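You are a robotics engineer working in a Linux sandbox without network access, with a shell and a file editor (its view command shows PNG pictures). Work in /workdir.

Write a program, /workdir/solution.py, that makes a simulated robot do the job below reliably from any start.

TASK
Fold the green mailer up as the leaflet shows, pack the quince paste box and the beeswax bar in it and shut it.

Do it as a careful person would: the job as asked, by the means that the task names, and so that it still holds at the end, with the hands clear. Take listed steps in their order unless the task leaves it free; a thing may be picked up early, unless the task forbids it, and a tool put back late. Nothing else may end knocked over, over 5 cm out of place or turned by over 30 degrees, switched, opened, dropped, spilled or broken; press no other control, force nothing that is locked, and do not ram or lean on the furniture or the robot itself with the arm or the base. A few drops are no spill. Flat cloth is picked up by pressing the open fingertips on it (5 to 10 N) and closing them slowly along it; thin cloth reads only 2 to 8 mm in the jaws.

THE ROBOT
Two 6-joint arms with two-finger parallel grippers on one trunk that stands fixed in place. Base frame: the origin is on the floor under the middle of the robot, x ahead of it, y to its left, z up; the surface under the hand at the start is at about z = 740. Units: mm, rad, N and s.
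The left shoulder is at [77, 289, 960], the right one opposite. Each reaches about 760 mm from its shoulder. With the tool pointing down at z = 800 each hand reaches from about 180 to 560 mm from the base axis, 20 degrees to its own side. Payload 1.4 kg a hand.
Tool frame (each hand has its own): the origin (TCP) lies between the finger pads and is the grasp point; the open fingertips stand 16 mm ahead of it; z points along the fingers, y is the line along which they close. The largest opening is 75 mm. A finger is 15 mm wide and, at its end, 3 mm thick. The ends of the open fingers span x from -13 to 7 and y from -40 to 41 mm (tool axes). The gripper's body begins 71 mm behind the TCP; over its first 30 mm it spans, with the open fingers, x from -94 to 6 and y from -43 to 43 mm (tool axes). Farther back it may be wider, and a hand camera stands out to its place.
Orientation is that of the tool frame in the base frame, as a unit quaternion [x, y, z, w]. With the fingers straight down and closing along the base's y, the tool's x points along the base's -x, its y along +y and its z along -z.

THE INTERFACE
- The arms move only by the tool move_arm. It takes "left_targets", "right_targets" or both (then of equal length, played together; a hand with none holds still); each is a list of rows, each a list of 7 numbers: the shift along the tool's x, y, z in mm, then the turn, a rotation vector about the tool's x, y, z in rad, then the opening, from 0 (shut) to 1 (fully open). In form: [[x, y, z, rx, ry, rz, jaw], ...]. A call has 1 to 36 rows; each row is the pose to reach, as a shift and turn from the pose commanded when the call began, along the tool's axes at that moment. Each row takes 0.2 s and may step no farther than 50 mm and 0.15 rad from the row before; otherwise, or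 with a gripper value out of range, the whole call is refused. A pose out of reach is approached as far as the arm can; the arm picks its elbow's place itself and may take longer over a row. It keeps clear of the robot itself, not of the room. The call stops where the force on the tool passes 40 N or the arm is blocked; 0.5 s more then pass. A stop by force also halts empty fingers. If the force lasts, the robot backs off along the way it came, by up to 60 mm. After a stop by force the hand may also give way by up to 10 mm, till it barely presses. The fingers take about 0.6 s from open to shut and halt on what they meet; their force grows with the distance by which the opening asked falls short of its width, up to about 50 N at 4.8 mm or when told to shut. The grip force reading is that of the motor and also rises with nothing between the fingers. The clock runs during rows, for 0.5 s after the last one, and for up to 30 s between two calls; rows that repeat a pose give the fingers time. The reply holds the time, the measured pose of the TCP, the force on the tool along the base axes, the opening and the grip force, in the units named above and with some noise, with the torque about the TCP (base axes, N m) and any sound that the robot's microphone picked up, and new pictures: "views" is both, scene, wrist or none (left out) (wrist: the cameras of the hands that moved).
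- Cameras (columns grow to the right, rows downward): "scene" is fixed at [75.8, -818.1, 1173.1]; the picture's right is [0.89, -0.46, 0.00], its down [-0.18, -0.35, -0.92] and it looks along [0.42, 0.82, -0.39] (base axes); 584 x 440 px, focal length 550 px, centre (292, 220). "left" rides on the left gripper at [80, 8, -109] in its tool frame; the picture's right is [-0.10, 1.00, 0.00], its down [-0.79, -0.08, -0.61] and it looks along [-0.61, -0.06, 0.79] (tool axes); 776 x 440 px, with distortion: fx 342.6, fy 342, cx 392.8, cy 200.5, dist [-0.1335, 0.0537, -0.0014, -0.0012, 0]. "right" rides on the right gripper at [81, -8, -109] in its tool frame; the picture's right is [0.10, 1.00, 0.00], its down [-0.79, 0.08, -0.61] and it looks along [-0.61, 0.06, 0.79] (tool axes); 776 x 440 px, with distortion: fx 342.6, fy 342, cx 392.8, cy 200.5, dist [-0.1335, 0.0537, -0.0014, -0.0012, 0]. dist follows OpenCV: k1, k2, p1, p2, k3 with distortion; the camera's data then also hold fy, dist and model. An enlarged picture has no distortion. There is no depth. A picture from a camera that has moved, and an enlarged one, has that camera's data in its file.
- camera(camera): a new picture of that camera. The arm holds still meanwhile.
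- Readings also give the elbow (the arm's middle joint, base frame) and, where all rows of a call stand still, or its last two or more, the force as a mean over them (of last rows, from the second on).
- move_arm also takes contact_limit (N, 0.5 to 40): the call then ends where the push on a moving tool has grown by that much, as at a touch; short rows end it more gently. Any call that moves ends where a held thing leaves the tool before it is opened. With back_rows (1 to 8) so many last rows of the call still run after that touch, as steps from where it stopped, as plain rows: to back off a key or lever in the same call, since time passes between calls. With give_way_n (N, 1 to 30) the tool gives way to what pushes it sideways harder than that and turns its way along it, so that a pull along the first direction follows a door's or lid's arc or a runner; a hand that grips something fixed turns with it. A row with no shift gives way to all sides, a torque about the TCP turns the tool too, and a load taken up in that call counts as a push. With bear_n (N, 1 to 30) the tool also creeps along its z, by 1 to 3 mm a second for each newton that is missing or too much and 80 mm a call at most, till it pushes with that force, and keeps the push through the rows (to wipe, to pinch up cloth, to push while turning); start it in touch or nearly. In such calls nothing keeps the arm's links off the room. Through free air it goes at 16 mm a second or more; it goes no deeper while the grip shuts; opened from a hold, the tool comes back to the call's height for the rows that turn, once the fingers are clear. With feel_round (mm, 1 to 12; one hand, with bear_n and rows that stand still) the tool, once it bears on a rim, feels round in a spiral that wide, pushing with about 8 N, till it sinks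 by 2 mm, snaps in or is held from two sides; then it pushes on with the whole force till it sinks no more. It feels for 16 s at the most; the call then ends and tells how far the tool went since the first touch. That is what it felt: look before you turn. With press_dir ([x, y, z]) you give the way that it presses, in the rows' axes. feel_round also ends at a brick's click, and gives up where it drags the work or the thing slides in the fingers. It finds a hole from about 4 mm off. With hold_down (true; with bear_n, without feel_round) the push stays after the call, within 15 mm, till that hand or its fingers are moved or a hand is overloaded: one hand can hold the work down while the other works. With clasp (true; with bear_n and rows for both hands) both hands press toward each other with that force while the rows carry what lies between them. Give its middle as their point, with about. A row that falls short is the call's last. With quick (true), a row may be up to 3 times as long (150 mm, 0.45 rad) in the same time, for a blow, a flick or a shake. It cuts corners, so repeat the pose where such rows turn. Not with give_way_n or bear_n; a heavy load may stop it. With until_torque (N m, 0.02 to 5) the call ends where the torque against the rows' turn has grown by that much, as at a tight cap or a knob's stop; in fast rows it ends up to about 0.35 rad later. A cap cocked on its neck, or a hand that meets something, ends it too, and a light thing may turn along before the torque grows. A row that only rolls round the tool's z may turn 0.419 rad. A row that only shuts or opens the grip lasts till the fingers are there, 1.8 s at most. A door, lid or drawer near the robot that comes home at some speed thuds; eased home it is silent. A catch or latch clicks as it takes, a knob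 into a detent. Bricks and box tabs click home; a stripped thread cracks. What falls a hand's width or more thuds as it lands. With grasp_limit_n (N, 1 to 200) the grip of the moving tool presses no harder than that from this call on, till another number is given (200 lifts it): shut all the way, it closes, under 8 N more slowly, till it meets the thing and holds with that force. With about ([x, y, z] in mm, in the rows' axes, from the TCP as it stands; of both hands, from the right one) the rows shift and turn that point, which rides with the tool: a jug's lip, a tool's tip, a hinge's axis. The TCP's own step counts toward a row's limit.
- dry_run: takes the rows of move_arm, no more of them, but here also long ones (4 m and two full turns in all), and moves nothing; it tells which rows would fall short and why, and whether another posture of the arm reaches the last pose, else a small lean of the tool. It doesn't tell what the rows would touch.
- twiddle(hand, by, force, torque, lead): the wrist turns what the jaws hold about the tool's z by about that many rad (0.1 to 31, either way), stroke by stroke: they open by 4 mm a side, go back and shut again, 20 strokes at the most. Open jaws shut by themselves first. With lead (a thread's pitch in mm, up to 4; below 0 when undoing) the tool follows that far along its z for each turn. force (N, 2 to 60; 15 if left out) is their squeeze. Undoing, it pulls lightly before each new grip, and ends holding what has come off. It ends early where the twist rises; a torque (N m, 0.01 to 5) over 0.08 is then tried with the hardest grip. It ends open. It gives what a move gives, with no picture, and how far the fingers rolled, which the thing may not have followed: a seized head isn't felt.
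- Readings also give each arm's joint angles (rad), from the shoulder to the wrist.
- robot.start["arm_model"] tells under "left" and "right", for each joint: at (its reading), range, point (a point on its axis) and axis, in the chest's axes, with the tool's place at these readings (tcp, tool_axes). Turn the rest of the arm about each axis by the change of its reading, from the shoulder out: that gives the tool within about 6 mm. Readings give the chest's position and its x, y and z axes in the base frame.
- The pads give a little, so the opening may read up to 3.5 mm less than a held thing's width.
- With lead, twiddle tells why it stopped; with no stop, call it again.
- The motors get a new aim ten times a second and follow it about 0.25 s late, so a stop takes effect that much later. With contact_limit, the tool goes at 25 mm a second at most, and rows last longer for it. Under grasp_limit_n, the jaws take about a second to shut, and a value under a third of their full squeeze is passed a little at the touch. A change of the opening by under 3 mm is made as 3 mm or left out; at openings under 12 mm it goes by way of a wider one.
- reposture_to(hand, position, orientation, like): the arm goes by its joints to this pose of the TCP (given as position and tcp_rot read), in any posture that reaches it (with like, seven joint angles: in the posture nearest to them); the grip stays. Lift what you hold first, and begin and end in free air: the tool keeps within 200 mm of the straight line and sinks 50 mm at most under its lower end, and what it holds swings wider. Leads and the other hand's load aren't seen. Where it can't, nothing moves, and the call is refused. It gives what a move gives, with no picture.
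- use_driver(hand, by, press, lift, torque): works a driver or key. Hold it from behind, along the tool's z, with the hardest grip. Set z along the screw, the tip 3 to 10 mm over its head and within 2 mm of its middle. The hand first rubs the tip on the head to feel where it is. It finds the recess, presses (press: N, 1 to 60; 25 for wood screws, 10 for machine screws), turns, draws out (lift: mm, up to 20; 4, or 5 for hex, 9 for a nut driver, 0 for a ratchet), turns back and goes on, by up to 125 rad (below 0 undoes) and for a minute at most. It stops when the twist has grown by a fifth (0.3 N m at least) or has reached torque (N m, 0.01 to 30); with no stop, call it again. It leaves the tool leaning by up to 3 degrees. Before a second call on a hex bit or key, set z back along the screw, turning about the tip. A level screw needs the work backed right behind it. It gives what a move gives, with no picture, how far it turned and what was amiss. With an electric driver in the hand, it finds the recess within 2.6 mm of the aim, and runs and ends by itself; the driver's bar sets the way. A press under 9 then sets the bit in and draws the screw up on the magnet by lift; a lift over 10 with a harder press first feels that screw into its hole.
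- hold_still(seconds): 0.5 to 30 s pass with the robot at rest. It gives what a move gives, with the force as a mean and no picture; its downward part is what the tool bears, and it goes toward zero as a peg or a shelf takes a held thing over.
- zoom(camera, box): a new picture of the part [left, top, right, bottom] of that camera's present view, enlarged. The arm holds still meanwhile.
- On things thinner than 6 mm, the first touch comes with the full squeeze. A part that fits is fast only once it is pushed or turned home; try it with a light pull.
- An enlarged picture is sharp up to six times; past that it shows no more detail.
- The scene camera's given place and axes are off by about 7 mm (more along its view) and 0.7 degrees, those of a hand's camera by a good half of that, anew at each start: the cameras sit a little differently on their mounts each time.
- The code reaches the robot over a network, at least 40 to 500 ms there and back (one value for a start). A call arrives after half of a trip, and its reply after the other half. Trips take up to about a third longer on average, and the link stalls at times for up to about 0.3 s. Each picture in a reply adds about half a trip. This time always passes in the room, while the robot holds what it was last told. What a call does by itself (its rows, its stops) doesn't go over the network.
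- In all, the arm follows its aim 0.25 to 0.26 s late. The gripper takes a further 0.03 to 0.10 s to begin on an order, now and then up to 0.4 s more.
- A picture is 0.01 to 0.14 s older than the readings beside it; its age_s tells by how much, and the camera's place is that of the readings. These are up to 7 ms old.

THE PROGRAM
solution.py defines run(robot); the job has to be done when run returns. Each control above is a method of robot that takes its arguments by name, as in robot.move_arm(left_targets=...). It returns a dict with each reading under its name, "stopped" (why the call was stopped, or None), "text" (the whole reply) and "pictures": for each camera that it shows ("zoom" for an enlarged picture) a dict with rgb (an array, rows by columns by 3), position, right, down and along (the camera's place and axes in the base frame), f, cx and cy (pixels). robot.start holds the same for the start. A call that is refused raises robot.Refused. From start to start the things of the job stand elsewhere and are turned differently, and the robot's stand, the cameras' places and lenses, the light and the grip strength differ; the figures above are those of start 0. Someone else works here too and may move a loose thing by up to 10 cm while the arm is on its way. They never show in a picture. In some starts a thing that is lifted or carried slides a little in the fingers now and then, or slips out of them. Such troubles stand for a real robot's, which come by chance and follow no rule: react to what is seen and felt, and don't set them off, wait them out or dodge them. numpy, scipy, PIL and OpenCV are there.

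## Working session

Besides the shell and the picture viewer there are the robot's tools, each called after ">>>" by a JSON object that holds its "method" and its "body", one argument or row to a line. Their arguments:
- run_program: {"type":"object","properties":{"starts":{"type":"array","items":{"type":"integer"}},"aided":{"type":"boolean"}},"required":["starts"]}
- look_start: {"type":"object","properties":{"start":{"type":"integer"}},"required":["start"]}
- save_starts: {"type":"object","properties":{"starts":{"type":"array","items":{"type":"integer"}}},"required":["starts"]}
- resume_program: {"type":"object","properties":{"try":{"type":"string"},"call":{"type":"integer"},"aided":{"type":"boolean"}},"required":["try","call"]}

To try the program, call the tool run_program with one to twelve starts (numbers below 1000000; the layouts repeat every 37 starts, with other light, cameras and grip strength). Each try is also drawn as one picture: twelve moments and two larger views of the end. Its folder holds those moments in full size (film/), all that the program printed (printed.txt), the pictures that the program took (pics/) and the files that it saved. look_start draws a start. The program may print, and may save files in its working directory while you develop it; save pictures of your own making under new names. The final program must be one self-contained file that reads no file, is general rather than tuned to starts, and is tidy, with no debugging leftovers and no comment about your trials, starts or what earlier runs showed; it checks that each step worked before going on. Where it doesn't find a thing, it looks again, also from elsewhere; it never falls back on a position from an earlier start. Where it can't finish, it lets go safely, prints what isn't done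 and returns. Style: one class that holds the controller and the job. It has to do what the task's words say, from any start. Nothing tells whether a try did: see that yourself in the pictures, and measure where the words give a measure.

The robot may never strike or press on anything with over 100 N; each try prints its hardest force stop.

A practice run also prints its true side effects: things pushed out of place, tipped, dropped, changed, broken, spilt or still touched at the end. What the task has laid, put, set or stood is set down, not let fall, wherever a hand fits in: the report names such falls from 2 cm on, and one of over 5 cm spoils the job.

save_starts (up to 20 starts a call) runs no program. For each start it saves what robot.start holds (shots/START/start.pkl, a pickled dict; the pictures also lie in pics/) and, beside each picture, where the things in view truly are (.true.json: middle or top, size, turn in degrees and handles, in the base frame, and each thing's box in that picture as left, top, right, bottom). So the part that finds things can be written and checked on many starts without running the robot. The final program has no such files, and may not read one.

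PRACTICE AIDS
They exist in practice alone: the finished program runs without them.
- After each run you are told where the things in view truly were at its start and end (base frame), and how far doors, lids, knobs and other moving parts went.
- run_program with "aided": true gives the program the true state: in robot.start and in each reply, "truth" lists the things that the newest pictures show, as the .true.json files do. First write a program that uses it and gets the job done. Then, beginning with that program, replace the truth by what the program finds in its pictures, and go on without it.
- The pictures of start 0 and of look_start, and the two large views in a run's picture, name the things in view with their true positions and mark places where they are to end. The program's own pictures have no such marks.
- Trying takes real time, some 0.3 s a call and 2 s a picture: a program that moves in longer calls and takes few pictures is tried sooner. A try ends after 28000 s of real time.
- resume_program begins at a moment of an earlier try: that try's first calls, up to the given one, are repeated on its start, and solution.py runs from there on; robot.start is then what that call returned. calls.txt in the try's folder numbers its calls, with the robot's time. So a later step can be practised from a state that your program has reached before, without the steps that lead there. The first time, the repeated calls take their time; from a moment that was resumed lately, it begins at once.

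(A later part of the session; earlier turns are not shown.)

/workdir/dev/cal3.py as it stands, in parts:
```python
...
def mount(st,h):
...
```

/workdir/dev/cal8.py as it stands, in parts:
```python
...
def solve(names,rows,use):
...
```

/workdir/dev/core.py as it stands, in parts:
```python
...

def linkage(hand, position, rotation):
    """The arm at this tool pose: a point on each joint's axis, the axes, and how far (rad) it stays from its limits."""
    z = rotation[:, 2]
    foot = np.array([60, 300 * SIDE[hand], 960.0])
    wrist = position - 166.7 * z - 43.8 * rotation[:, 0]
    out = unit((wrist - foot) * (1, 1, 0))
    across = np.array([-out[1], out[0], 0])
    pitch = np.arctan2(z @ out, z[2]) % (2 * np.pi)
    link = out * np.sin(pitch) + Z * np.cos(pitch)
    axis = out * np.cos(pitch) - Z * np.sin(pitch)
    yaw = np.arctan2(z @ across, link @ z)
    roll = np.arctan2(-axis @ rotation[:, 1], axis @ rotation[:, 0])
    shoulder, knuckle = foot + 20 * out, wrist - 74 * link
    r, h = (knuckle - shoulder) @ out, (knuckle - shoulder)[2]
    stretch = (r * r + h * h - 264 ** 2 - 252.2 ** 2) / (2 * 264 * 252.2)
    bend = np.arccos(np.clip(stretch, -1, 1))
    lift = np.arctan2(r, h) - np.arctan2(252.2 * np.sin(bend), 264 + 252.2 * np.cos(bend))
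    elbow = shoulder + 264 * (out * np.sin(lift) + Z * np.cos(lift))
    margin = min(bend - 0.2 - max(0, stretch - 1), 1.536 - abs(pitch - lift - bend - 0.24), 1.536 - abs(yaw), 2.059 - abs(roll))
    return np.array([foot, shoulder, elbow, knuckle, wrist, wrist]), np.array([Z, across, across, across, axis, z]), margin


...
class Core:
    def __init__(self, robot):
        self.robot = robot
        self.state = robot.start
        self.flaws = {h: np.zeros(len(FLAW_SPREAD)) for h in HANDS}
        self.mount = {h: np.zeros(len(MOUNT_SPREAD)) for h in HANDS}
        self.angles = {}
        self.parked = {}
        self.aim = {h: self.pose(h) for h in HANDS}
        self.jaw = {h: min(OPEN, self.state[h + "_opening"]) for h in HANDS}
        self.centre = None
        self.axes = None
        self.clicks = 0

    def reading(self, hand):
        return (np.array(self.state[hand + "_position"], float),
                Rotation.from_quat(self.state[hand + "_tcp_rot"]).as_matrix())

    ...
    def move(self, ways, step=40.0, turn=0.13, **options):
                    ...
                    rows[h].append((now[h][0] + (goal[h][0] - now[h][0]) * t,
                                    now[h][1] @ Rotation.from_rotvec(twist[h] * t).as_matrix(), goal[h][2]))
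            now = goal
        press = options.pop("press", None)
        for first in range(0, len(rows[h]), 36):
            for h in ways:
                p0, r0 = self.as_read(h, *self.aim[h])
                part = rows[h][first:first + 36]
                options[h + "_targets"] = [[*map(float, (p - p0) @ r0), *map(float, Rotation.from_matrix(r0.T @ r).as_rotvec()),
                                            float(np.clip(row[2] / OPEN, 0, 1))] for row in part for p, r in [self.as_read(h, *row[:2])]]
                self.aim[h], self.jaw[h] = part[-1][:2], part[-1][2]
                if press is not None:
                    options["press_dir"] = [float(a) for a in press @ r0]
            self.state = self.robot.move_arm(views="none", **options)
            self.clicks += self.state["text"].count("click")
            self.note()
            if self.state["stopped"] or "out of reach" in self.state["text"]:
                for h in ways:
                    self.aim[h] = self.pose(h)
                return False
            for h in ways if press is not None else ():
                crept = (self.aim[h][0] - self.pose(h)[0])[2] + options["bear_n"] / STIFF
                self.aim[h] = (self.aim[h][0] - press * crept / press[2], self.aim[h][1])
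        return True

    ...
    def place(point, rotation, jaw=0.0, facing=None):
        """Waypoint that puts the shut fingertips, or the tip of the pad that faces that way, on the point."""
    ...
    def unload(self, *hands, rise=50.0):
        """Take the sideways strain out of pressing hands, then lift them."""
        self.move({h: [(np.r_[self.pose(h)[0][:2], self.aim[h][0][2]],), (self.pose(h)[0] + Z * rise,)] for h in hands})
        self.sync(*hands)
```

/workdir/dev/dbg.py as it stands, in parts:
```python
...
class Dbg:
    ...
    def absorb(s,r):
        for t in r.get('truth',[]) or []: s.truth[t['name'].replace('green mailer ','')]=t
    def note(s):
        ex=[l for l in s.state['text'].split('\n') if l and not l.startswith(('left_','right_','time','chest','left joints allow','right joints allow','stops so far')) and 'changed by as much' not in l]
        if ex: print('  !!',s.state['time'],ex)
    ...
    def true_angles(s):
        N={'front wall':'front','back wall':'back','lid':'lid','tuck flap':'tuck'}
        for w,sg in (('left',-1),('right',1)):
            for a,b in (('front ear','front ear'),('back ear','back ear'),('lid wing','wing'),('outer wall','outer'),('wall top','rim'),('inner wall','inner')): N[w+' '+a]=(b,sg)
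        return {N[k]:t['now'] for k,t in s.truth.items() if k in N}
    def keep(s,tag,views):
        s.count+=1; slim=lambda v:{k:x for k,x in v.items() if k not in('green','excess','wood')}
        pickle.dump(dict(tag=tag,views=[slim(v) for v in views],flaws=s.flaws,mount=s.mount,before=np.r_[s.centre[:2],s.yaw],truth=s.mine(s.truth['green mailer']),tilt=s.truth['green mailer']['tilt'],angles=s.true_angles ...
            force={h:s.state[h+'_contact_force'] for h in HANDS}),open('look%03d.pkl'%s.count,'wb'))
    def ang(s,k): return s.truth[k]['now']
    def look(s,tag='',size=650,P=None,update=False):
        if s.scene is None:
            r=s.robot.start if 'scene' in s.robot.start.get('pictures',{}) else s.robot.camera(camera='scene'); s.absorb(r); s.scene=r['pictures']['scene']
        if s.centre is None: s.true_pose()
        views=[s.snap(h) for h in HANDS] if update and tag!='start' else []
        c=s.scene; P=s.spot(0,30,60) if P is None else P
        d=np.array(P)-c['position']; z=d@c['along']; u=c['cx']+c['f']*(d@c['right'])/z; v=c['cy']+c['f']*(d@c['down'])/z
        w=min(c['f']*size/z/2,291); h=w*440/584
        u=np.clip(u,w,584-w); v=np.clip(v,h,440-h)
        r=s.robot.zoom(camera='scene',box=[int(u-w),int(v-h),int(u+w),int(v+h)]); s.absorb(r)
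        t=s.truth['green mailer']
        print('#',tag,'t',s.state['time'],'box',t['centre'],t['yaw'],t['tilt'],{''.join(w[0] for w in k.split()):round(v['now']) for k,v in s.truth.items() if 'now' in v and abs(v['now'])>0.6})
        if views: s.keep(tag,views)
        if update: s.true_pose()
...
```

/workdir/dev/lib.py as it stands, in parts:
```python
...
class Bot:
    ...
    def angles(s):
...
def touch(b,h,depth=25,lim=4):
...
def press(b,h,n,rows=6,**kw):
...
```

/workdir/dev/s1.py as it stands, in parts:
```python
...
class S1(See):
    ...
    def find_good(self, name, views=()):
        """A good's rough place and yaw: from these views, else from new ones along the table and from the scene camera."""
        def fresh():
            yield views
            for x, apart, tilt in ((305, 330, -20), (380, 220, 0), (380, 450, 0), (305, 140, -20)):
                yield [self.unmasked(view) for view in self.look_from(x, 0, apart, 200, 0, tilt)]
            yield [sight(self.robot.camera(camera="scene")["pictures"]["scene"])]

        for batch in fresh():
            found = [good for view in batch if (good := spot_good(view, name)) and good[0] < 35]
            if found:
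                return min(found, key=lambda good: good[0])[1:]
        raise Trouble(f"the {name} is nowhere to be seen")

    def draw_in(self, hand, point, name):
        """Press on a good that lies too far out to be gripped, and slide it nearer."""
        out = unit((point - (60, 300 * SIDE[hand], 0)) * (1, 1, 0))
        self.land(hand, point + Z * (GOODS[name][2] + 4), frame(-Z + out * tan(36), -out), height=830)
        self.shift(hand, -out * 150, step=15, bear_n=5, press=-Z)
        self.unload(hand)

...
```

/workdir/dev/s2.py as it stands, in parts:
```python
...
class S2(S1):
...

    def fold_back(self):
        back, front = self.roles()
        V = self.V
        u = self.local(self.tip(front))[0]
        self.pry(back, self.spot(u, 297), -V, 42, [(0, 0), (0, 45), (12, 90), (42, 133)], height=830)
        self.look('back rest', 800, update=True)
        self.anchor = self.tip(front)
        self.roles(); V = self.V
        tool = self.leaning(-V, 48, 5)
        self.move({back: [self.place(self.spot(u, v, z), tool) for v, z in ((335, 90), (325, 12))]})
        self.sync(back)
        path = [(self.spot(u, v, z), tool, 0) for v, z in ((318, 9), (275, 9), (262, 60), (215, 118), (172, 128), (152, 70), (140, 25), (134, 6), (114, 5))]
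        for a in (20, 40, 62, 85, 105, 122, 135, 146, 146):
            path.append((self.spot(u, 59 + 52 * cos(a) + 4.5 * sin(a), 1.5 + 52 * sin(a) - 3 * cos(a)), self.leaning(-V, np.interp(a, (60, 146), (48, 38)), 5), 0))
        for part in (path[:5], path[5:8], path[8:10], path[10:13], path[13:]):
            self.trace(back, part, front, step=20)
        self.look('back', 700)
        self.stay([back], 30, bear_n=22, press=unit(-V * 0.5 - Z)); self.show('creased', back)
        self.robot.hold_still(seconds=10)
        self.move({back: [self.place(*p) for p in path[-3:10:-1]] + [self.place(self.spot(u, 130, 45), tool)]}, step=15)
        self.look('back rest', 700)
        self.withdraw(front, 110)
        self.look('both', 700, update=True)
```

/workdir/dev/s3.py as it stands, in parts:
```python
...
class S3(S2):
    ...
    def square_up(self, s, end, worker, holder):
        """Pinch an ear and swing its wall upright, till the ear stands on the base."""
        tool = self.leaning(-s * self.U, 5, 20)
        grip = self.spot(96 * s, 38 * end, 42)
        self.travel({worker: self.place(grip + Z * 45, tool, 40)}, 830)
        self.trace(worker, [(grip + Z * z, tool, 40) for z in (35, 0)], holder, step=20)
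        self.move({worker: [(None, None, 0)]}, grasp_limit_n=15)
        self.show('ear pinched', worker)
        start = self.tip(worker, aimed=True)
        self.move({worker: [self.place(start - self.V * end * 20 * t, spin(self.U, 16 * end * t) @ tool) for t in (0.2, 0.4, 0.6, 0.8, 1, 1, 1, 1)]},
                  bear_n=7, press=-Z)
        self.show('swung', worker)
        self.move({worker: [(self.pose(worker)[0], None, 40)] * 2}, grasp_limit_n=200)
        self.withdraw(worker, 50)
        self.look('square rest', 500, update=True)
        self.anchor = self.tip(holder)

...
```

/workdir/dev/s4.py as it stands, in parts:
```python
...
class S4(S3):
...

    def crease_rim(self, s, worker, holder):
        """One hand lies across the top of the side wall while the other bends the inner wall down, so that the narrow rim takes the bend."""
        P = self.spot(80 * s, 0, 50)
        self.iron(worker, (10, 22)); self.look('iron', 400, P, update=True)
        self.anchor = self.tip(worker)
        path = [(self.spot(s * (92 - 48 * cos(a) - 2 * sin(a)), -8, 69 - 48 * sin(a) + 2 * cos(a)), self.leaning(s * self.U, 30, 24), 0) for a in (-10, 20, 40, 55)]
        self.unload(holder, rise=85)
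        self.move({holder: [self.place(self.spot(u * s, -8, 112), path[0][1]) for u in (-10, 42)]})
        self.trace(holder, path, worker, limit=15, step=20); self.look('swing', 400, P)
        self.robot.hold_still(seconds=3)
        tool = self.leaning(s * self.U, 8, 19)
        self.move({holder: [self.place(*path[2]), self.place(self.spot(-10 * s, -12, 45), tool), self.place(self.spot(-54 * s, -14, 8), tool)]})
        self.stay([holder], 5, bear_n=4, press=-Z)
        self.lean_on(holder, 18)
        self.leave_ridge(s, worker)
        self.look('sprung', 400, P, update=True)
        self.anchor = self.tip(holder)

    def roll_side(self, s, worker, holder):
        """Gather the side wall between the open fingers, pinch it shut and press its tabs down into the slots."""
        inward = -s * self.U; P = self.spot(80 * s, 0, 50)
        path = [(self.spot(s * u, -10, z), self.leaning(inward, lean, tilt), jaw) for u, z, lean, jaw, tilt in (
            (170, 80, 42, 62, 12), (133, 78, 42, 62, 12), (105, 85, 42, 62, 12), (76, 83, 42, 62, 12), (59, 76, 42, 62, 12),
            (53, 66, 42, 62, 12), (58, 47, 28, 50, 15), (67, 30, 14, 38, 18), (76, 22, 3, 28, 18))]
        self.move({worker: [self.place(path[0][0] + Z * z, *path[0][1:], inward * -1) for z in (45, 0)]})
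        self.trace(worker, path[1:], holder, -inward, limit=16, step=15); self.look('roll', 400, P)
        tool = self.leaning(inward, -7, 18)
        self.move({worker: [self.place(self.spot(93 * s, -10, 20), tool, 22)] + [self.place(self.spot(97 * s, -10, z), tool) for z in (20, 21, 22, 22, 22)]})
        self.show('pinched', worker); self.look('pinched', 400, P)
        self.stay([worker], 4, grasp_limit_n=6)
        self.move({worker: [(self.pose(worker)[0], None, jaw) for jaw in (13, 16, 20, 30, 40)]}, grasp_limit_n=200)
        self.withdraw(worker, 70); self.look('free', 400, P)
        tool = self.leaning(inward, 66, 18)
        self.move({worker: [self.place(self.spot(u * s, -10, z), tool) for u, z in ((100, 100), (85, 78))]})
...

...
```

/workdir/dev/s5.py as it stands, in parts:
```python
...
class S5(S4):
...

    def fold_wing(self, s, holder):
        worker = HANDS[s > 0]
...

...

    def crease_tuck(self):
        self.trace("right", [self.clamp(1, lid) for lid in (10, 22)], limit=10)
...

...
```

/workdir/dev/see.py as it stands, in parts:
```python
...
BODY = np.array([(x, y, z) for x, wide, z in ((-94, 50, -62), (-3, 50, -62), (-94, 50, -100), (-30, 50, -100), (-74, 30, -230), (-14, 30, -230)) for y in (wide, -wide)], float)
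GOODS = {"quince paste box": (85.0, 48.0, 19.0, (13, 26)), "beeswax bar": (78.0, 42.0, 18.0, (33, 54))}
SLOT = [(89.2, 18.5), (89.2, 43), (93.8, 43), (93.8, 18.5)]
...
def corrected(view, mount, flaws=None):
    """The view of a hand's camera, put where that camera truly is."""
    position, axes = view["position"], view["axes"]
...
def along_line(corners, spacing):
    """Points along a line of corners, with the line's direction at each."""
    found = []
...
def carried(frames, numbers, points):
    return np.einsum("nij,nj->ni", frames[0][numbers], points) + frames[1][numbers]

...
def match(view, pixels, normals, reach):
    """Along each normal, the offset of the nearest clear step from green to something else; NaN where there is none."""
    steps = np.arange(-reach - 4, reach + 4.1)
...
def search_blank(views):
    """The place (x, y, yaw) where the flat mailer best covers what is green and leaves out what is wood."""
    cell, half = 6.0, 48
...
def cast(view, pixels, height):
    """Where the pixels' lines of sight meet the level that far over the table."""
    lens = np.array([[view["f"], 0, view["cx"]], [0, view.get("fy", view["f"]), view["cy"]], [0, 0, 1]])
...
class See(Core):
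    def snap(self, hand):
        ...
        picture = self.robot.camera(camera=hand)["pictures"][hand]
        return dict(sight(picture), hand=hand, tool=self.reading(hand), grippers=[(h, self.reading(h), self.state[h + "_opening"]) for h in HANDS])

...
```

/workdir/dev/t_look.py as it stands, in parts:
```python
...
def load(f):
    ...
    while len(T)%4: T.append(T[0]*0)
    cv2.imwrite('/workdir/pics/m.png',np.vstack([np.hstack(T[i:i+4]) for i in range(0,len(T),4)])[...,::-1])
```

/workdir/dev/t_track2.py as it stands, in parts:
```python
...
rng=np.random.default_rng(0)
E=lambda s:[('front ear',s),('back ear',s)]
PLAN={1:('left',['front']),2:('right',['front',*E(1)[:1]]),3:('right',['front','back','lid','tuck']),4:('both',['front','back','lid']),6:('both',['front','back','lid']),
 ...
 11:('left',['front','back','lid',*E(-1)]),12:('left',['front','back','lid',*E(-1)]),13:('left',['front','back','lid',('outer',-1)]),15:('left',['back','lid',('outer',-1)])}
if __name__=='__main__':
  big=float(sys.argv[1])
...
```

```bash
cd /workdir && cat > job.py <<'EOF'
"""Folds a one-piece card mailer with two arms, packs two goods in it and shuts it.

Lengths are in mm and angles in degrees. The mailer's frame lies under the middle of its base, with u along the
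front wall and v toward the lid; s is the sign of u at one of its sides. A pose is (position, rotation, opening)."""
import cv2
import numpy as np
from scipy import ndimage
from scipy.spatial.transform import Rotation

HANDS = ("left", "right")
SIDE = {"left": 1, "right": -1}
X, Y, Z = np.eye(3)
TABLE = 740.0
CARD = 3.0
OPEN = 75.0
STIFFNESS = 4.0  # N/mm, of an arm along z
SAG = np.array([0, 2.0, 2.6, 8.6, 8.6, 0]) / 1000  # of each joint, per mm of lever
FLAW_SPREAD = np.array([1, 1.5, 2, 2.5, 2.5, 2.5, 0.6, 0.6, 4, 4, 4])
MOUNT_SPREAD = np.array([3.5, 3.5, 3.5, 0.35, 0.35, 0.35])

# The gripper's shape in the tool frame.
FINGER = np.array([(5.8, 14.9, -28.8), (5.8, 6.7, -6.8), (5.8, 2.9, 16.2), (4.3, 0, 17.2), (-7.5, 0, 14.2),
                   (-17.7, 0, 2.2), (-37, 0, -27.8), (-47.7, 0, -42.8)])
FINGER_ROOT = np.array([(7, 0, -62), (7, 31, -62), (-70, 0, -62), (-70, 31, -62)])
BODY = np.array([(x, y, z) for x, wide, z in ((-94, 50, -62), (-3, 50, -62), (-94, 50, -100), (-30, 50, -100),
                                              (-74, 30, -230), (-14, 30, -230)) for y in (wide, -wide)], float)

# Each good's length, width, height and range of hue.
GOODS = {"quince paste box": (85.0, 48.0, 19.0, (13, 26)), "beeswax bar": (78.0, 42.0, 18.0, (33, 54))}

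# One half of the flat mailer's outline, and one of the four slots in its base.
HALF = [(0, -124), (95, -124), (125, -119.5), (149.5, -106), (149.5, -60), (164, -60), (164, -56), (232, -53.5),
        (232, 53.5), (164, 56), (164, 60), (149.5, 60), (149.5, 106), (125, 119.5), (87, 125), (109, 134),
        (128.5, 150.5), (142, 174.5), (142, 212.5), (87, 231.5), (87, 238.5), (82.5, 238.5), (82.5, 279),
        (77, 291.5), (64.5, 297), (0, 297)]
OUTLINE = np.array(HALF + [(-u, v) for u, v in HALF[-2:0:-1]], float)
SLOT = [(89.2, 18.5), (89.2, 43), (93.8, 43), (93.8, 18.5)]
EARS = {1: "back ear", -1: "front ear"}


# ---------------------------------------------------------------- geometry

def unit(vector):
    return np.asarray(vector, float) / np.linalg.norm(vector)


def sin(degrees):
    return np.sin(np.radians(degrees))


def cos(degrees):
    return np.cos(np.radians(degrees))


def tan(degrees):
    return np.tan(np.radians(degrees))


def wrap(degrees):
    return (degrees + 180) % 360 - 180


def spin(axis, degrees):
    return cv2.Rodrigues(np.radians(degrees) * np.asarray(axis, float))[0]


def frame(z, x):
    z = unit(z)
    x = unit(x - z * (x @ z))
    return np.column_stack([x, np.cross(z, x), z])


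def tilted(ahead, tilt):
    """A tool that points down, its tips leading along `ahead` by the tilt and its camera behind them."""
    return frame(-Z + ahead * tan(tilt), -ahead)


def leaning(toward, lean, tilt):
    """A tool whose pads face along `toward`, its tips leading that way by `lean` and away from the robot by `tilt`."""
    across = np.cross(toward, Z)
    return spin(across, lean) @ tilted(across * np.sign(across[0]), tilt)


def tip_at(point, tool, jaw=0.0, facing=None):
    """The pose that puts the middle of the fingertips, or the tip of the pad that faces that way, on the point."""
    aside = 0 if facing is None else -np.sign(tool[:, 1] @ facing) * jaw / 2
    return np.asarray(point, float) - tool @ (0, aside, 16), tool, jaw


def along_line(corners, spacing):
    """Points along a line of corners, with the line's direction at each."""
    found = []
    for a, b in zip(corners, corners[1:]):
        count = int(np.linalg.norm(b - a) // spacing)
        found += [(a + (b - a) * (i + 0.5) / count, unit(b - a)) for i in range(count)]
    return found


# ---------------------------------------------------------------- the arms

def linkage(hand, position, rotation):
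    """The arm at this tool pose: a point on each joint's axis, the axes, and how far (rad) it stays from its limits."""
    z = rotation[:, 2]
    foot = np.array([60, 300 * SIDE[hand], 960.0])
    wrist = position - 166.7 * z - 43.8 * rotation[:, 0]
    out = unit((wrist - foot) * (1, 1, 0))
    across = np.array([-out[1], out[0], 0])
    pitch = np.arctan2(z @ out, z[2]) % (2 * np.pi)
    link = out * np.sin(pitch) + Z * np.cos(pitch)
    axis = out * np.cos(pitch) - Z * np.sin(pitch)
    yaw = np.arctan2(z @ across, link @ z)
    roll = np.arctan2(-axis @ rotation[:, 1], axis @ rotation[:, 0])
    shoulder, knuckle = foot + 20 * out, wrist - 74 * link
    r, h = (knuckle - shoulder) @ out, (knuckle - shoulder)[2]
    stretch = (r * r + h * h - 264 ** 2 - 252.2 ** 2) / (2 * 264 * 252.2)
    bend = np.arccos(np.clip(stretch, -1, 1))
    lift = np.arctan2(r, h) - np.arctan2(252.2 * np.sin(bend), 264 + 252.2 * np.cos(bend))
    elbow = shoulder + 264 * (out * np.sin(lift) + Z * np.cos(lift))
    margin = min(bend - 0.2 - max(0, stretch - 1), 1.536 - abs(pitch - lift - bend - 0.24),
                 1.536 - abs(yaw), 2.059 - abs(roll))
    points = np.array([foot, shoulder, elbow, knuckle, wrist, wrist])
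    return points, np.array([Z, across, across, across, axis, z]), margin


def slack(hand, position, rotation):
    """How far the arm stays from its limits and from the trunk at this pose; below 0 where it cannot get there."""
    camera, body = position + rotation @ (87, 0, -119), position + rotation @ (-40, 0, -82)
    trunk = min(max(camera[0] - 195, camera[2] - 885), max(body[0] - 235, body[2] - 900)) / 100
    return min(linkage(hand, position, rotation)[2], trunk)


def arm_error(hand, position, rotation, flaws):
    """The turn and the shift from the tool's pose as read to its true pose.

    The flaws are six joint offsets, two tilts of the arm's foot and that foot's shift; the joints also sag."""
    points, axes, _ = linkage(hand, position, rotation)
    sag = SAG * (np.cross(points[4] + 45 * rotation[:, 2] - points, -Z) * axes).sum(1)
    turns = np.vstack([axes, X, Y]) * np.radians(flaws[:8] + np.r_[sag, 0, 0])[:, None]
    shift = np.cross(turns, position - points[[0, 1, 2, 3, 4, 5, 0, 0]]).sum(0) + flaws[8:]
    return cv2.Rodrigues(turns.sum(0))[0], shift


# ---------------------------------------------------------------- the mailer

def mailer_net():
    """The panels as they lie flat: name -> (parent, point on the crease, way out from the crease, corners)."""
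    def mirrored(*half):
        return [*half, *((-u, v) for u, v in half[::-1])]

    panels = {"base": (None, None, None, mirrored((98.2, -59), (98.2, 59))),
              "front": ("base", (0, -59), -Y, mirrored((95, -59), (95, -124))),
              "back": ("base", (0, 59), Y, mirrored((95, 59), (95, 124))),
              "lid": ("back", (0, 124), Y, mirrored((87, 124), (87, 238.5))),
              "tuck": ("lid", (0, 238.5), Y, mirrored((82.5, 238.5), (82.5, 279), (77, 291.5), (64.5, 297)))}
    ear = [(95, 62), (149.5, 62), (149.5, 106), (125, 119.5), (95, 122)]
    for s in (1, -1):
        for name, parent, corners in (
                ("front ear", "front", [(u, -v) for u, v in ear]),
                ("back ear", "back", ear),
                ("wing", "lid", [(87, 125), (109, 134), (128.5, 150.5), (142, 174.5), (142, 212.5), (87, 231.5)]),
                ("outer", "base", [(98.2, -60), (163.3, -60), (163.3, 60), (98.2, 60)]),
                ("rim", ("outer", s), [(163.3, -56), (170.2, -56), (170.2, 56), (163.3, 56)]),
                ("inner", ("rim", s), [(170.2, -55), (232, -53.5), (232, 53.5), (170.2, 55)])):
            panels[name, s] = (parent, (s * corners[0][0], 0), s * X, [(s * u, v) for u, v in corners])
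    return panels


NET = mailer_net()
CREASES = [(name, parent, np.array([*at, CARD / 2]), np.cross(way, Z))
           for name, (parent, at, way, _) in NET.items() if parent]


def panel_borders():
    """Points along the flat panels' borders: panel numbers, points, outward normals, is a cut edge, is in a slot."""
    def on_crease(point, normal):
        return any(abs((point[:2] - at) @ way[:2]) < 0.5 and abs(normal @ way) > 0.99
                   and np.dot(corners, way[1::-1]).min() < point[:2] @ way[1::-1] < np.dot(corners, way[1::-1]).max()
                   for parent, at, way, corners in NET.values() if parent)

    loops = [(0, [(u * a, v * b) for u, v in SLOT], -1) for a in (1, -1) for b in (1, -1)]
    loops += [(number, corners, 1) for number, (*_, corners) in enumerate(NET.values())]
    found = []
    for number, corners, sense in loops:
        corners = np.array([(*corner, 0) for corner in corners + corners[:1]], float)
        for point, direction in along_line(corners, 4.5):
            normal = np.cross(direction, Z)
            normal *= sense * np.sign(normal @ (point - corners.mean(0)))
            found.append((number, point, normal, not on_crease(point, normal), sense < 0))
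    return tuple(map(np.array, zip(*found)))


PANEL, BORDER, OUTWARD, CUT, IN_SLOT = panel_borders()


def folded(place, angles):
    """Rotations and offsets of all panels in the base frame, for a mailer at (x, y, yaw) with these crease angles."""
    frames = {"base": (spin(Z, place[2]), np.array([*place[:2], TABLE]))}
    for name, parent, hinge, axis in CREASES:
        turn = spin(axis, angles.get(name, 0))
        rotation, offset = frames[parent]
        frames[name] = rotation @ turn, offset + rotation @ (hinge - turn @ hinge)
    return tuple(map(np.array, zip(*frames.values())))


def carried(frames, numbers, points):
    """Points given in the frames of these numbers, in the base frame."""
    return np.einsum("nij,nj->ni", frames[0][numbers], points) + frames[1][numbers]


def first_hit(panels, eye, points):
    """How far toward each point (1: at the point) the line of sight meets card; infinite where it meets none."""
    nearest = np.full(len(points), np.inf)
    for rotation, offset, (*_, corners) in zip(*panels, NET.values()):
        origin, rays = (eye - offset) @ rotation, (points - eye) @ rotation
        t = (CARD * (origin[2] > CARD / 2) - origin[2]) / rays[:, 2]
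        edges = np.roll(corners, -1, 0) - corners
        off = (origin + rays * t[:, None])[:, None, :2] - corners
        sides = edges[:, 0] * off[..., 1] - edges[:, 1] * off[..., 0]
        inside = (t > 0) & ((sides >= 0).all(1) | (sides <= 0).all(1))
        nearest[inside] = np.minimum(nearest, t)[inside]
    return nearest


# ---------------------------------------------------------------- pictures

def sight(picture):
    """A view: the picture, its camera's axes (right, down and along as columns), and what is green or wood in it."""
    axes = Rotation.from_matrix(np.column_stack([picture[k] for k in ("right", "down", "along")])).as_matrix()
    red, green, blue = cv2.split(cv2.GaussianBlur(np.ascontiguousarray(picture["rgb"]).astype("f"), (0, 0), 0.7))
    excess = green - 0.75 * red - 0.25 * blue
    return dict(picture, axes=axes, position=np.array(picture["position"], float), excess=excess,
                green=np.clip((excess / (green + 8) - 0.08) / 0.14, 0, 1), wood=(red > 1.15 * blue + 5) & (excess < 0))


def corrected(view, mount, flaws=None):
    """The view of a hand's camera, put where that camera truly is."""
    position, axes = view["position"], view["axes"]
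    if flaws is not None:
        turn, shift = arm_error(view["hand"], *view["tool"], flaws)
        position, axes = view["tool"][0] + shift + turn @ (position - view["tool"][0]), turn @ axes
    return dict(view, position=position + axes @ mount[:3], axes=axes @ spin(mount[3:], 1))


def project(view, points):
    """The pixels of base-frame points; NaN for points far outside the lens' field."""
    d = (points - view["position"]) @ view["axes"]
    x, y = d[..., 0] / d[..., 2], d[..., 1] / d[..., 2]
    r2 = x * x + y * y
    k1, k2, p1, p2, _ = view.get("dist", np.zeros(5))
    scale = np.where((d[..., 2] > 10) & (r2 < 6), 1 + k1 * r2 + k2 * r2 * r2, np.nan)
    x, y = x * scale + 2 * p1 * x * y + p2 * (r2 + 2 * x * x), y * scale + p1 * (r2 + 2 * y * y) + 2 * p2 * x * y
    return np.stack([view["cx"] + view["f"] * x, view["cy"] + view.get("fy", view["f"]) * y], -1)


def cast(view, pixels, height):
    """Where the pixels' lines of sight meet the level that far over the table."""
    lens = np.array([[view["f"], 0, view["cx"]], [0, view.get("fy", view["f"]), view["cy"]], [0, 0, 1]])
    rays = cv2.undistortPoints(np.float32(pixels), lens, view.get("dist")).reshape(-1, 2)
    rays = np.insert(rays, 2, 1, axis=1) @ view["axes"].T
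    drop = TABLE + height - view["position"][2]
    return np.float32(view["position"][:2] + rays[:, :2] * drop / np.minimum(rays[:, 2:], -0.01))


def sample(image, pixels):
    flat = np.nan_to_num(pixels, nan=-9).reshape(-1, 2)
    return ndimage.map_coordinates(image, flat.T[::-1], float, order=1, cval=np.nan).reshape(pixels.shape[:-1])


def fill_hull(image, pixels):
    pixels = pixels[np.isfinite(pixels[:, 0])]
    if len(pixels):
        cv2.fillConvexPoly(image, cv2.convexHull(np.int32(pixels * 8)), 1, shift=3)


def normals_at(view, points, directions):
    """The picture's normals of edges that run these ways, each to the edge's left."""
    tangent = project(view, points + directions) - project(view, points)
    return tangent[:, ::-1] * (1, -1) / np.linalg.norm(tangent, axis=1)[:, None]


def mailer_outline(view, panels):
    """The border points where green should end in this view: against the background, a slot or a brown cut edge."""
    rotation, eye = panels[0][PANEL], view["position"]
    above = ((eye - panels[1][PANEL]) * rotation[:, :, 2]).sum(1) > CARD / 2
    flat = BORDER + Z * CARD * above[:, None]
    points = carried(panels, PANEL, flat)
    out = np.einsum("nij,nj->ni", rotation, OUTWARD)
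    along = np.cross(out, rotation[:, :, 2]) * np.where(above, 1, -1)[:, None]
    aside = np.cross(along, points - eye)
    aside /= np.linalg.norm(aside, axis=1)[:, None]
    clear = np.isinf(first_hit(panels, eye, points + 2 * aside)) & np.isinf(first_hit(panels, eye, points + 6 * aside))
    brown = IN_SLOT | CUT & (((eye - points) * out).sum(1) > 0.4 * np.linalg.norm(eye - points, axis=1))
    seen = (first_hit(panels, eye, points - 2 * out) > 0.995) & ((aside * out).sum(1) > 0.1)
    normal = normals_at(view, points, along)
    keep = (clear | brown) & seen & np.isfinite(sample(view["green"], project(view, points)) + normal[:, 0])
    return PANEL[keep], flat[keep], normal[keep]


def finger_outline(view, tool):
    """Points on the open fingers' outline, where green should end when they hang over the mailer."""
    found = [found for s in (1, -1) for found in along_line((FINGER + Y * OPEN / 2)[::s] * (1, s, 1), 2.0)]
    points, directions = map(np.array, zip(*found))
    numbers = np.zeros(len(points), int)
    return numbers, points, normals_at(view, carried(tool, numbers, points), directions @ tool[0][0].T)


def match(view, pixels, normals, reach):
    """Along each normal, the offset of the nearest clear step from green to something else; NaN where there is none."""
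    steps = np.arange(-reach - 4, reach + 4.1)
    line = pixels[:, None] + normals[:, None] * steps[:, None]
    green, excess = sample(view["green"], line), sample(view["excess"], line)
    drop = np.nan_to_num((green[:, :-8] + green[:, 2:-6]) / 2 - np.minimum(green[:, 5:-3], green[:, 6:-2]))
    slope = np.nan_to_num(excess[:, 3:-5] - excess[:, 5:-3])
    steps = steps[4:-4]
    best = (drop + 0.1 * slope / (1 + slope.max(1, initial=0)[:, None]) - 0.3 * np.abs(steps) / reach).argmax(1)
    weight = np.maximum(slope, 1e-3) ** 2 * (np.abs(steps - steps[best][:, None]) < 3)
    return np.where(drop[np.arange(len(best)), best] > 0.45, (weight * steps).sum(1) / weight.sum(1), np.nan)


def fit_edges(model, outline, spread, reaches):
    """Robust Gauss-Newton on edges. `model` turns parameters, 0 give or take `spread`, into views and frames.

    Gives the parameters and, for each view, which of its outline points lie on an edge."""
    x = np.zeros(len(spread))
    for reach in reaches:
        views, frames = model(x)
        picks = [outline(view, frames) for view in views]

        def pixels(x):
            views, frames = model(x)
            return [project(view, carried(frames, *pick[:2])) for view, pick in zip(views, picks)]

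        here, normals = pixels(x), np.concatenate([pick[2] for pick in picks])
        matches = [match(view, at, pick[2], reach) for view, at, pick in zip(views, here, picks)]
        slopes = np.column_stack([((np.concatenate(pixels(x + d / 100)) - np.concatenate(here)) * normals).sum(1) * 100
                                  for d in np.diag(spread)])
        usable = np.isfinite(np.concatenate(matches) + slopes.sum(1))
        slopes, offsets = slopes[usable], np.concatenate(matches)[usable]
        step = np.zeros(len(x))
        for scale in (reach, reach / 2, reach / 4, reach / 4):
            weighted = slopes.T / (1 + ((offsets - slopes @ step) / scale) ** 2) / max(2.5, reach / 2) ** 2
            step = np.linalg.solve(weighted @ slopes + np.eye(len(x)), weighted @ offsets - x / spread)
        x = x + step * spread
    return x, [np.abs(offsets) < 2.5 for offsets in matches]


def share(found):
    """The part of an outline that lies on edges; a short outline counts for less."""
    return found.sum() / max(len(found), 70)


def coverage(views, panels):
    """How well the mailer's silhouette covers what is green in these views and leaves out the rest."""
    points, total = carried(panels, PANEL, BORDER + Z * CARD / 2), 0
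    for view in views:
        shape = np.zeros(view["votes"].shape, "u1")
        for pixels in np.split((project(view, points) - 1.5) / 4, np.flatnonzero(np.diff(PANEL)) + 1):
            fill_hull(shape, pixels)
        total += view["votes"][shape > 0].sum()
    return total


def fit_mailer(views, place, angles, free, doubted, stray):
    """Fit the place, good to about `stray`, and the free creases: by the silhouette first, then by the edges.

    A doubted crease is tried through its whole swing. Gives the share of the outline found, the place and the angles."""
    def panels(x):
        return folded(x[:3], {**angles, **dict(zip(free, x[3:]))})

    def score(x):
        return coverage(views, panels(x)) - 14 * np.minimum(np.abs(x - start) / spread, 3).sum()

    rough = start = np.r_[place, [angles.get(name, 0) for name in free]]
    spread = np.r_[stray, stray, stray / 4, [9.0] * len(free)]
    for sweep, steps in enumerate(((0.5, 1, 1.7), (0.3, 0.8, 1.5), (0.15, 0.4, 0.9), (0.1, 0.3))):
        for name, way in zip([None] * 3 + free * (sweep > 0), np.diag(spread)):
            tried = np.arange(-17, 8) if sweep == 1 and name in doubted else np.r_[0, steps, np.negative(steps)]
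            rough = max(rough + tried[:, None] * way, key=score)
    x, found = fit_edges(lambda x: (views, panels(rough + x)), mailer_outline,
                         np.r_[10, 10, 4, spread[3:]], (30, 20, 12, 6, 4, 4))
    return share(np.concatenate(found)), (rough + x)[:3], dict(zip(free, (rough + x)[3:]))


def search_blank(views):
    """The place (x, y, yaw) where the flat mailer best covers what is green and leaves out what is wood."""
    cell, half = 6.0, 48
    xs, ys = np.arange(-100, 950, cell), np.arange(-650, 650, cell)
    ground = np.stack([*np.meshgrid(xs, ys, indexing="ij"), np.full((len(xs), len(ys)), TABLE + CARD)], -1)
    green, wood = (sum(np.nan_to_num(sample(view[k].astype("f"), project(view, ground))) for view in views)
                   for k in ("green", "wood"))
    green, wood = (np.float32(votes / (green + wood + 0.3)) for votes in (green, wood))
    best = (-np.inf,)
    for yaw in range(0, 360, 4):
        turn = spin(Z, yaw)[:2, :2]
        shape = np.zeros((2 * half + 1,) * 2, "f")
        cv2.fillPoly(shape, [np.int32(np.round((OUTLINE - (0, 70)) @ turn.T / cell + half)[:, ::-1])], 1)
        ring = cv2.dilate(shape, np.ones((7, 7))) - shape
        score = cv2.matchTemplate(green - wood, shape, cv2.TM_CCORR) - cv2.matchTemplate(green, ring, cv2.TM_CCORR)
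        i, j = np.unravel_index(score.argmax(), score.shape)
        best = max(best, (score[i, j], *(np.array([xs[i + half], ys[j + half]]) - turn @ (0, 70)), wrap(yaw)))
    return np.array(best[1:])


def patches(view, name):
    """The pixels of each patch that has a good's colour."""
    low, high = GOODS[name][3]
    blurred = cv2.GaussianBlur(np.float32(view["rgb"]) / 255, (0, 0), 0.7)
    hue, rich, light = cv2.split(cv2.cvtColor(blurred, cv2.COLOR_RGB2HSV))
    own = np.uint8(ndimage.binary_opening((hue > low) & (hue < high) & (rich > 0.57) & (light > 0.1), np.ones((2, 2))))
    count, groups = cv2.connectedComponents(cv2.dilate(own, np.ones((9, 9))))
    return [pixels for group in range(1, count) if len(pixels := cv2.findNonZero(own * (groups == group))) >= 40]


def spot_good(views, name, floor=0.0):
    """The patch whose footprint is nearest a good's size: (misfit in mm, middle, yaw), or None."""
    length, width, height, _ = GOODS[name]
    found = []
    for view in views:
        for pixels in patches(view, name):
            hulls = [cv2.convexHull(cast(view, cv2.convexHull(pixels), floor + z)) for z in (0, height)]
            area, foot = cv2.intersectConvexConvex(*hulls)
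            if area > 0.3 * length * width:
                middle, size, yaw = cv2.minAreaRect(foot)
                misfit = abs(max(size) - length) + abs(min(size) - width)
                if misfit < 35 and 150 < middle[0] < 760 and abs(middle[1]) < 620:
                    found.append((misfit, np.array([*middle, TABLE + floor]), yaw + 90 * (size[0] < size[1])))
    return min(found, key=lambda good: good[0], default=None)


class Packer:
    """The controller and the job. A step that cannot be done raises RuntimeError."""

    def __init__(self, robot):
        self.robot = robot
        self.state = robot.start
        self.flaws = {hand: np.zeros(len(FLAW_SPREAD)) for hand in HANDS}
        self.mount = {hand: np.zeros(len(MOUNT_SPREAD)) for hand in HANDS}
        self.aim = {hand: self.pose(hand) for hand in HANDS}
        self.jaw = {hand: min(OPEN, self.state[hand + "_opening"]) for hand in HANDS}
        self.pressing = {}
        self.anchor = {}
        self.clicks = 0
        self.place = self.home = self.centre = self.axes = self.U = self.V = None
        self.angles = {}
        self.parked = {}

    # ------------------------------------------------------------ moving

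    def reading(self, hand):
        return (np.array(self.state[hand + "_position"], float),
                Rotation.from_quat(self.state[hand + "_tcp_rot"]).as_matrix())

    def pose(self, hand):
        """Where the tool truly is."""
        position, rotation = self.reading(hand)
        turn, shift = arm_error(hand, position, rotation, self.flaws[hand])
        return position + shift, turn @ rotation

    def as_read(self, hand, position, rotation):
        """What the arm reads when its tool truly is at this pose."""
        read = position, rotation
        for _ in range(2):
            turn, shift = arm_error(hand, *read, self.flaws[hand])
            read = position - shift, turn.T @ rotation
        return read

    def tip(self, hand, facing=None, aimed=False):
        position, rotation = self.aim[hand] if aimed else self.pose(hand)
        return position - tip_at(np.zeros(3), rotation, self.jaw[hand], facing)[0]

    def opening(self, hand):
        return self.state[hand + "_opening"]

    def sync(self, *hands):
        """Count further moves from where these hands are."""
        for hand in hands:
            self.aim[hand] = self.pose(hand)

    def cut_up(self, ways, step):
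        """Each hand's way as poses that are at most a step and a small turn apart; None keeps a value."""
        poses = {hand: [(*self.aim[hand], self.jaw[hand])] for hand in ways}
        for i in range(max(map(len, ways.values()))):
            legs, count = {}, 1
            for hand, way in ways.items():
                start, given = poses[hand][-1], (*way[min(i, len(way) - 1)], None, None)
                position, rotation, jaw = (old if new is None else new for old, new in zip(start, given))
                by, twist = position - start[0], Rotation.from_matrix(start[1].T @ rotation).as_rotvec(degrees=True)
                count = max(count, int(np.ceil(max(np.linalg.norm(by) / step, np.linalg.norm(twist) / 7.7))))
                legs[hand] = start, by, twist, jaw
            for hand, (start, by, twist, jaw) in legs.items():
                poses[hand] += [(start[0] + by * t, start[1] @ spin(twist, t), jaw)
                                for t in np.arange(1, count + 1) / count]
        return {hand: way[1:] for hand, way in poses.items()}

    def play(self, poses, press, options):
        """One call of move_arm; tells whether it ran to its end."""
        for hand, way in poses.items():
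            origin, axes = self.as_read(hand, *self.aim[hand])
            rows = []
            for position, rotation, jaw in way:
                position, rotation = self.as_read(hand, position, rotation)
                turn = Rotation.from_matrix(axes.T @ rotation).as_rotvec()
                rows.append(np.r_[(position - origin) @ axes, turn, np.clip(jaw / OPEN, 0, 1)].tolist())
            options[hand + "_targets"] = rows
            if "bear_n" in options:
                options["press_dir"] = (press @ axes).tolist()
        try:
            self.state = self.robot.move_arm(views="none", **options)
        except self.robot.Refused:
            return False
        self.clicks += self.state["text"].count("click")
        for hand, way in poses.items():
            self.aim[hand], self.jaw[hand] = way[-1][:2], way[-1][2]
            self.pressing.pop(hand, None)
        if self.state["stopped"] or "out of reach" in self.state["text"]:
            self.sync(*poses)
            for hand in list(self.pressing) if self.state["stopped"] else ():
                self.sync(hand)
                self.lean_on(hand, *self.pressing[hand])
            return False
        for hand in poses if "bear_n" in options else ():
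            crept = (self.aim[hand][0] - self.pose(hand)[0])[2] + options["bear_n"] / STIFFNESS
            self.aim[hand] = (self.aim[hand][0] - press * crept / press[2], self.aim[hand][1])
        return True

    def move(self, ways, step=40.0, press=-Z, **options):
        """Lead one or both hands through poses; with bear_n they press along `press` meanwhile."""
        poses = self.cut_up(ways, step)
        return all(self.play({hand: way[first:first + 36] for hand, way in poses.items()}, press, options)
                   for first in range(0, max(map(len, poses.values())), 36))

    def shift(self, hand, by, **options):
        return self.move({hand: [(self.aim[hand][0] + by,)]}, **options)

    def stay(self, hands, rows, **options):
        return self.move({hand: [(None,)] * rows for hand in hands}, **options)

    def wait(self, seconds):
        self.state = self.robot.hold_still(seconds=seconds)

    def travel(self, goals, height):
        """Up to this height over the table, across and down to each hand's pose."""
        ways = {}
        for hand, (position, rotation, jaw) in goals.items():
            up, over = (np.r_[point[:2], max(point[2], TABLE + height)] for point in (self.aim[hand][0], position))
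            ways[hand] = [(up,), (over, rotation, jaw), (position,), (position,), (position,)]
        self.move(ways, step=46)
        self.sync(*goals)

    def rest(self, *hands, height=140.0):
        self.travel({hand: (np.array([340, 330 * SIDE[hand], 900.0]), tilted(X, 10), OPEN) for hand in hands}, height)

    def withdraw(self, hand, by):
        self.sync(hand)
        self.shift(hand, -self.aim[hand][1][:, 2] * by, step=20)

    def unload(self, *hands, rise=50.0):
        """Take the sideways strain out of pressing hands, then lift them."""
        self.move({hand: [(np.r_[self.pose(hand)[0][:2], self.aim[hand][0][2]],), (self.pose(hand)[0] + Z * rise,)]
                   for hand in hands})
        self.sync(*hands)

    def land(self, hand, point, tool, jaw=0.0, facing=None, force=4.0, height=60.0):
        """Set a fingertip down on a point, by touch."""
        self.travel({hand: tip_at(point + Z * 30, tool, jaw, facing)}, height)
        self.move({hand: [tip_at(point + Z * 5, tool, jaw, facing)]})
        self.stay([hand], 5, bear_n=force)

    def lean_on(self, hand, force, way=None):
        """Press in stages, by default partly along the fingers, and leave the hand pressing."""
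        way = unit(self.aim[hand][1][:, 2] - Z) if way is None else way
        self.pressing.pop(hand, None)
        for attempt in range(3):
            if all(self.stay([hand], 3, press=way, bear_n=part * force, hold_down=True) for part in (0.5, 0.85, 1)):
                self.pressing[hand] = force, way
                break
        self.anchor[hand] = self.tip(hand)

    def trace(self, hand, path, holder=None, facing=None, limit=40.0, step=20.0):
        """Lead a fingertip through (point, tool, opening), making up for its arm's give and for the holder's drift."""
        for point, tool, jaw in path:
            lag = 1.1 * (self.tip(hand, facing, aimed=True) - self.tip(hand, facing))
            lag *= min(1, limit / max(np.linalg.norm(lag), 1))
            drift = (self.tip(holder) - self.anchor[holder]) * (1, 1, 0) if holder else 0
            self.move({hand: [tip_at(point + drift + lag, tool, jaw, facing)]}, step=step)

    # ------------------------------------------------------------ looking

    def put(self, place):
        """Take this (x, y, yaw) as the mailer's place."""
        self.place = np.array([*place[:2], wrap(place[2])])
        self.centre, self.axes = np.array([*place[:2], TABLE]), spin(Z, place[2])
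        self.U, self.V = self.axes[:, 0], self.axes[:, 1]
        self.anchor = {hand: self.tip(hand) for hand in HANDS}

    def spot(self, u, v, z=0.0):
        return self.centre + self.axes @ (u, v, z)

    def local(self, point):
        return (point - self.centre) @ self.axes

    def height_of(self, panel, u, v):
        """How high over the table a point of the flat mailer now is."""
        return carried(folded(self.place, self.angles), [list(NET).index(panel)], [(u, v, 0)])[0, 2] - TABLE

    def at_home(self, leeway=1.0):
        """Whether the mailer lies where both hands can work on it."""
        off = self.place - self.home
        return np.linalg.norm(off[:2]) < 18 * leeway and abs(wrap(off[2])) < 6 * leeway

    def snap(self, hand):
        """A new view from a hand's camera, with both hands' readings."""
        return dict(sight(self.robot.camera(camera=hand)["pictures"][hand]), hand=hand, tool=self.reading(hand),
                    grippers=[(h, self.reading(h), self.opening(h)) for h in HANDS])

    def true_view(self, view):
        return corrected(view, self.mount[view["hand"]], self.flaws[view["hand"]])

    def masked(self, view):
        """The view with the grippers blanked out, and with coarse votes for and against the mailer."""
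        true, hidden = self.true_view(view), np.zeros(view["green"].shape, "u1")
        for hand, (position, rotation), jaw in view["grippers"]:
            turn, shift = arm_error(hand, position, rotation, self.flaws[hand])
            for s in (1, -1):
                finger = (np.vstack([FINGER[::-1], FINGER_ROOT]) + Y * jaw / 2) * (1, s, 1)
                for part in (finger[:7], np.vstack([finger[:2], finger[6:]]), BODY):
                    fill_hull(hidden, project(true, position + shift + part @ (turn @ rotation).T))
        green = np.where(cv2.dilate(hidden, np.ones((7, 7))), np.nan, view["green"])
        votes = np.float32(np.nan_to_num(1.3 * green - 0.3 - 0.7 * view["wood"]))
        return dict(view, green=green, votes=cv2.resize(votes, None, fx=0.25, fy=0.25, interpolation=cv2.INTER_AREA))

    def view(self, hand):
        return self.true_view(self.masked(self.snap(hand)))

    def spread_out(self, x, y, apart, height, lean, tilt):
        """Hold both hands, open, at either side of a point."""
        self.travel({hand: tip_at((x, y + apart * SIDE[hand], TABLE + height), leaning(-Y * SIDE[hand], lean, tilt), OPEN)
                     for hand in HANDS}, 110)
        self.stay(HANDS, 1)

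    def recognise(self, views, *doubted):
        """Update the mailer's place and creases from these views; tells whether it was recognised."""
        free = list(dict.fromkeys([name for name in ("front", "back", "lid") if name in self.angles] + list(doubted)))
        fit = fit_mailer(views, self.place, self.angles, free, doubted, 12)
        if fit[0] < 0.7:
            wide = fit_mailer(views, self.place, self.angles, free, doubted, 55)
            fit = wide if wide[0] > fit[0] + 0.08 else fit
        if fit[0] > 0.5:
            self.put(fit[1])
            self.angles.update(fit[2])
        return fit[0] > 0.5

    def look(self, hands, *doubted):
        """Recognise the mailer from where these hands are, or else with the first of them drawn back for a moment."""
        views = [self.view(hand) for hand in hands]
        if self.recognise(views, *doubted):
            return True
        position, rotation = self.aim[hands[0]]
        self.move({hands[0]: [(position - rotation[:, 2] * 60,)] * 3})
        farther = self.view(hands[0])
        self.move({hands[0]: [(position,)] * 2})
        return self.recognise([farther] + views[1:], *doubted)

    def survey(self, *doubted):
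        """Recognise the mailer with both hands clear of it; gives the views."""
        for nearer, apart, height, lean, tilt in ((75, 240, 150, 22, 0), (95, 200, 190, 12, -5), (50, 320, 120, 40, 0)):
            self.spread_out(max(self.centre[0] - nearer, 320), self.centre[1] / 2, apart, height, lean, tilt)
            views = [self.view(hand) for hand in HANDS]
            if self.recognise(views, *doubted):
                return views
        raise RuntimeError("the mailer cannot be made out")

    def fit_arms(self, shots):
        """Fit the cameras' mounts to the fingers, then both arms' flaws to the flat mailer; gives the two worst shares."""
        fingers = []
        for hand in HANDS:
            own = [view for view in shots if view["hand"] == hand]
            view = dict(own[0], **{k: np.max([shot[k] for shot in own], 0) for k in ("green", "excess")})
            tool = view["tool"][1][None], view["tool"][0][None]
            self.mount[hand], found = fit_edges(lambda x: ([corrected(view, x)], tool), finger_outline,
                                                MOUNT_SPREAD, (30, 20, 10, 5, 4, 4))
            fingers.append(share(found[0]))
        self.flaws = {hand: np.zeros(len(FLAW_SPREAD)) for hand in HANDS}
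        start = search_blank([self.true_view(view) for view in shots])
        views = [self.masked(view) for view in shots]

        def model(x):
            flaws = dict(zip(HANDS, x[3:].reshape(2, -1)))
            return [corrected(v, self.mount[v["hand"]], flaws[v["hand"]]) for v in views], folded(start + x[:3], {})

        x, found = fit_edges(model, mailer_outline, np.r_[20, 20, 6, FLAW_SPREAD, FLAW_SPREAD], (50, 40, 25, 15, 8, 4, 4))
        self.flaws = dict(zip(HANDS, x[3:].reshape(2, -1)))
        self.put(start + x[:3])
        self.sync(*HANDS)
        return min(fingers), min((share(own) for own in found if len(own) > 70), default=0)

    def calibrate(self):
        """Find the flat mailer, and use it as a target to measure how far the cameras and arms are off their readings.

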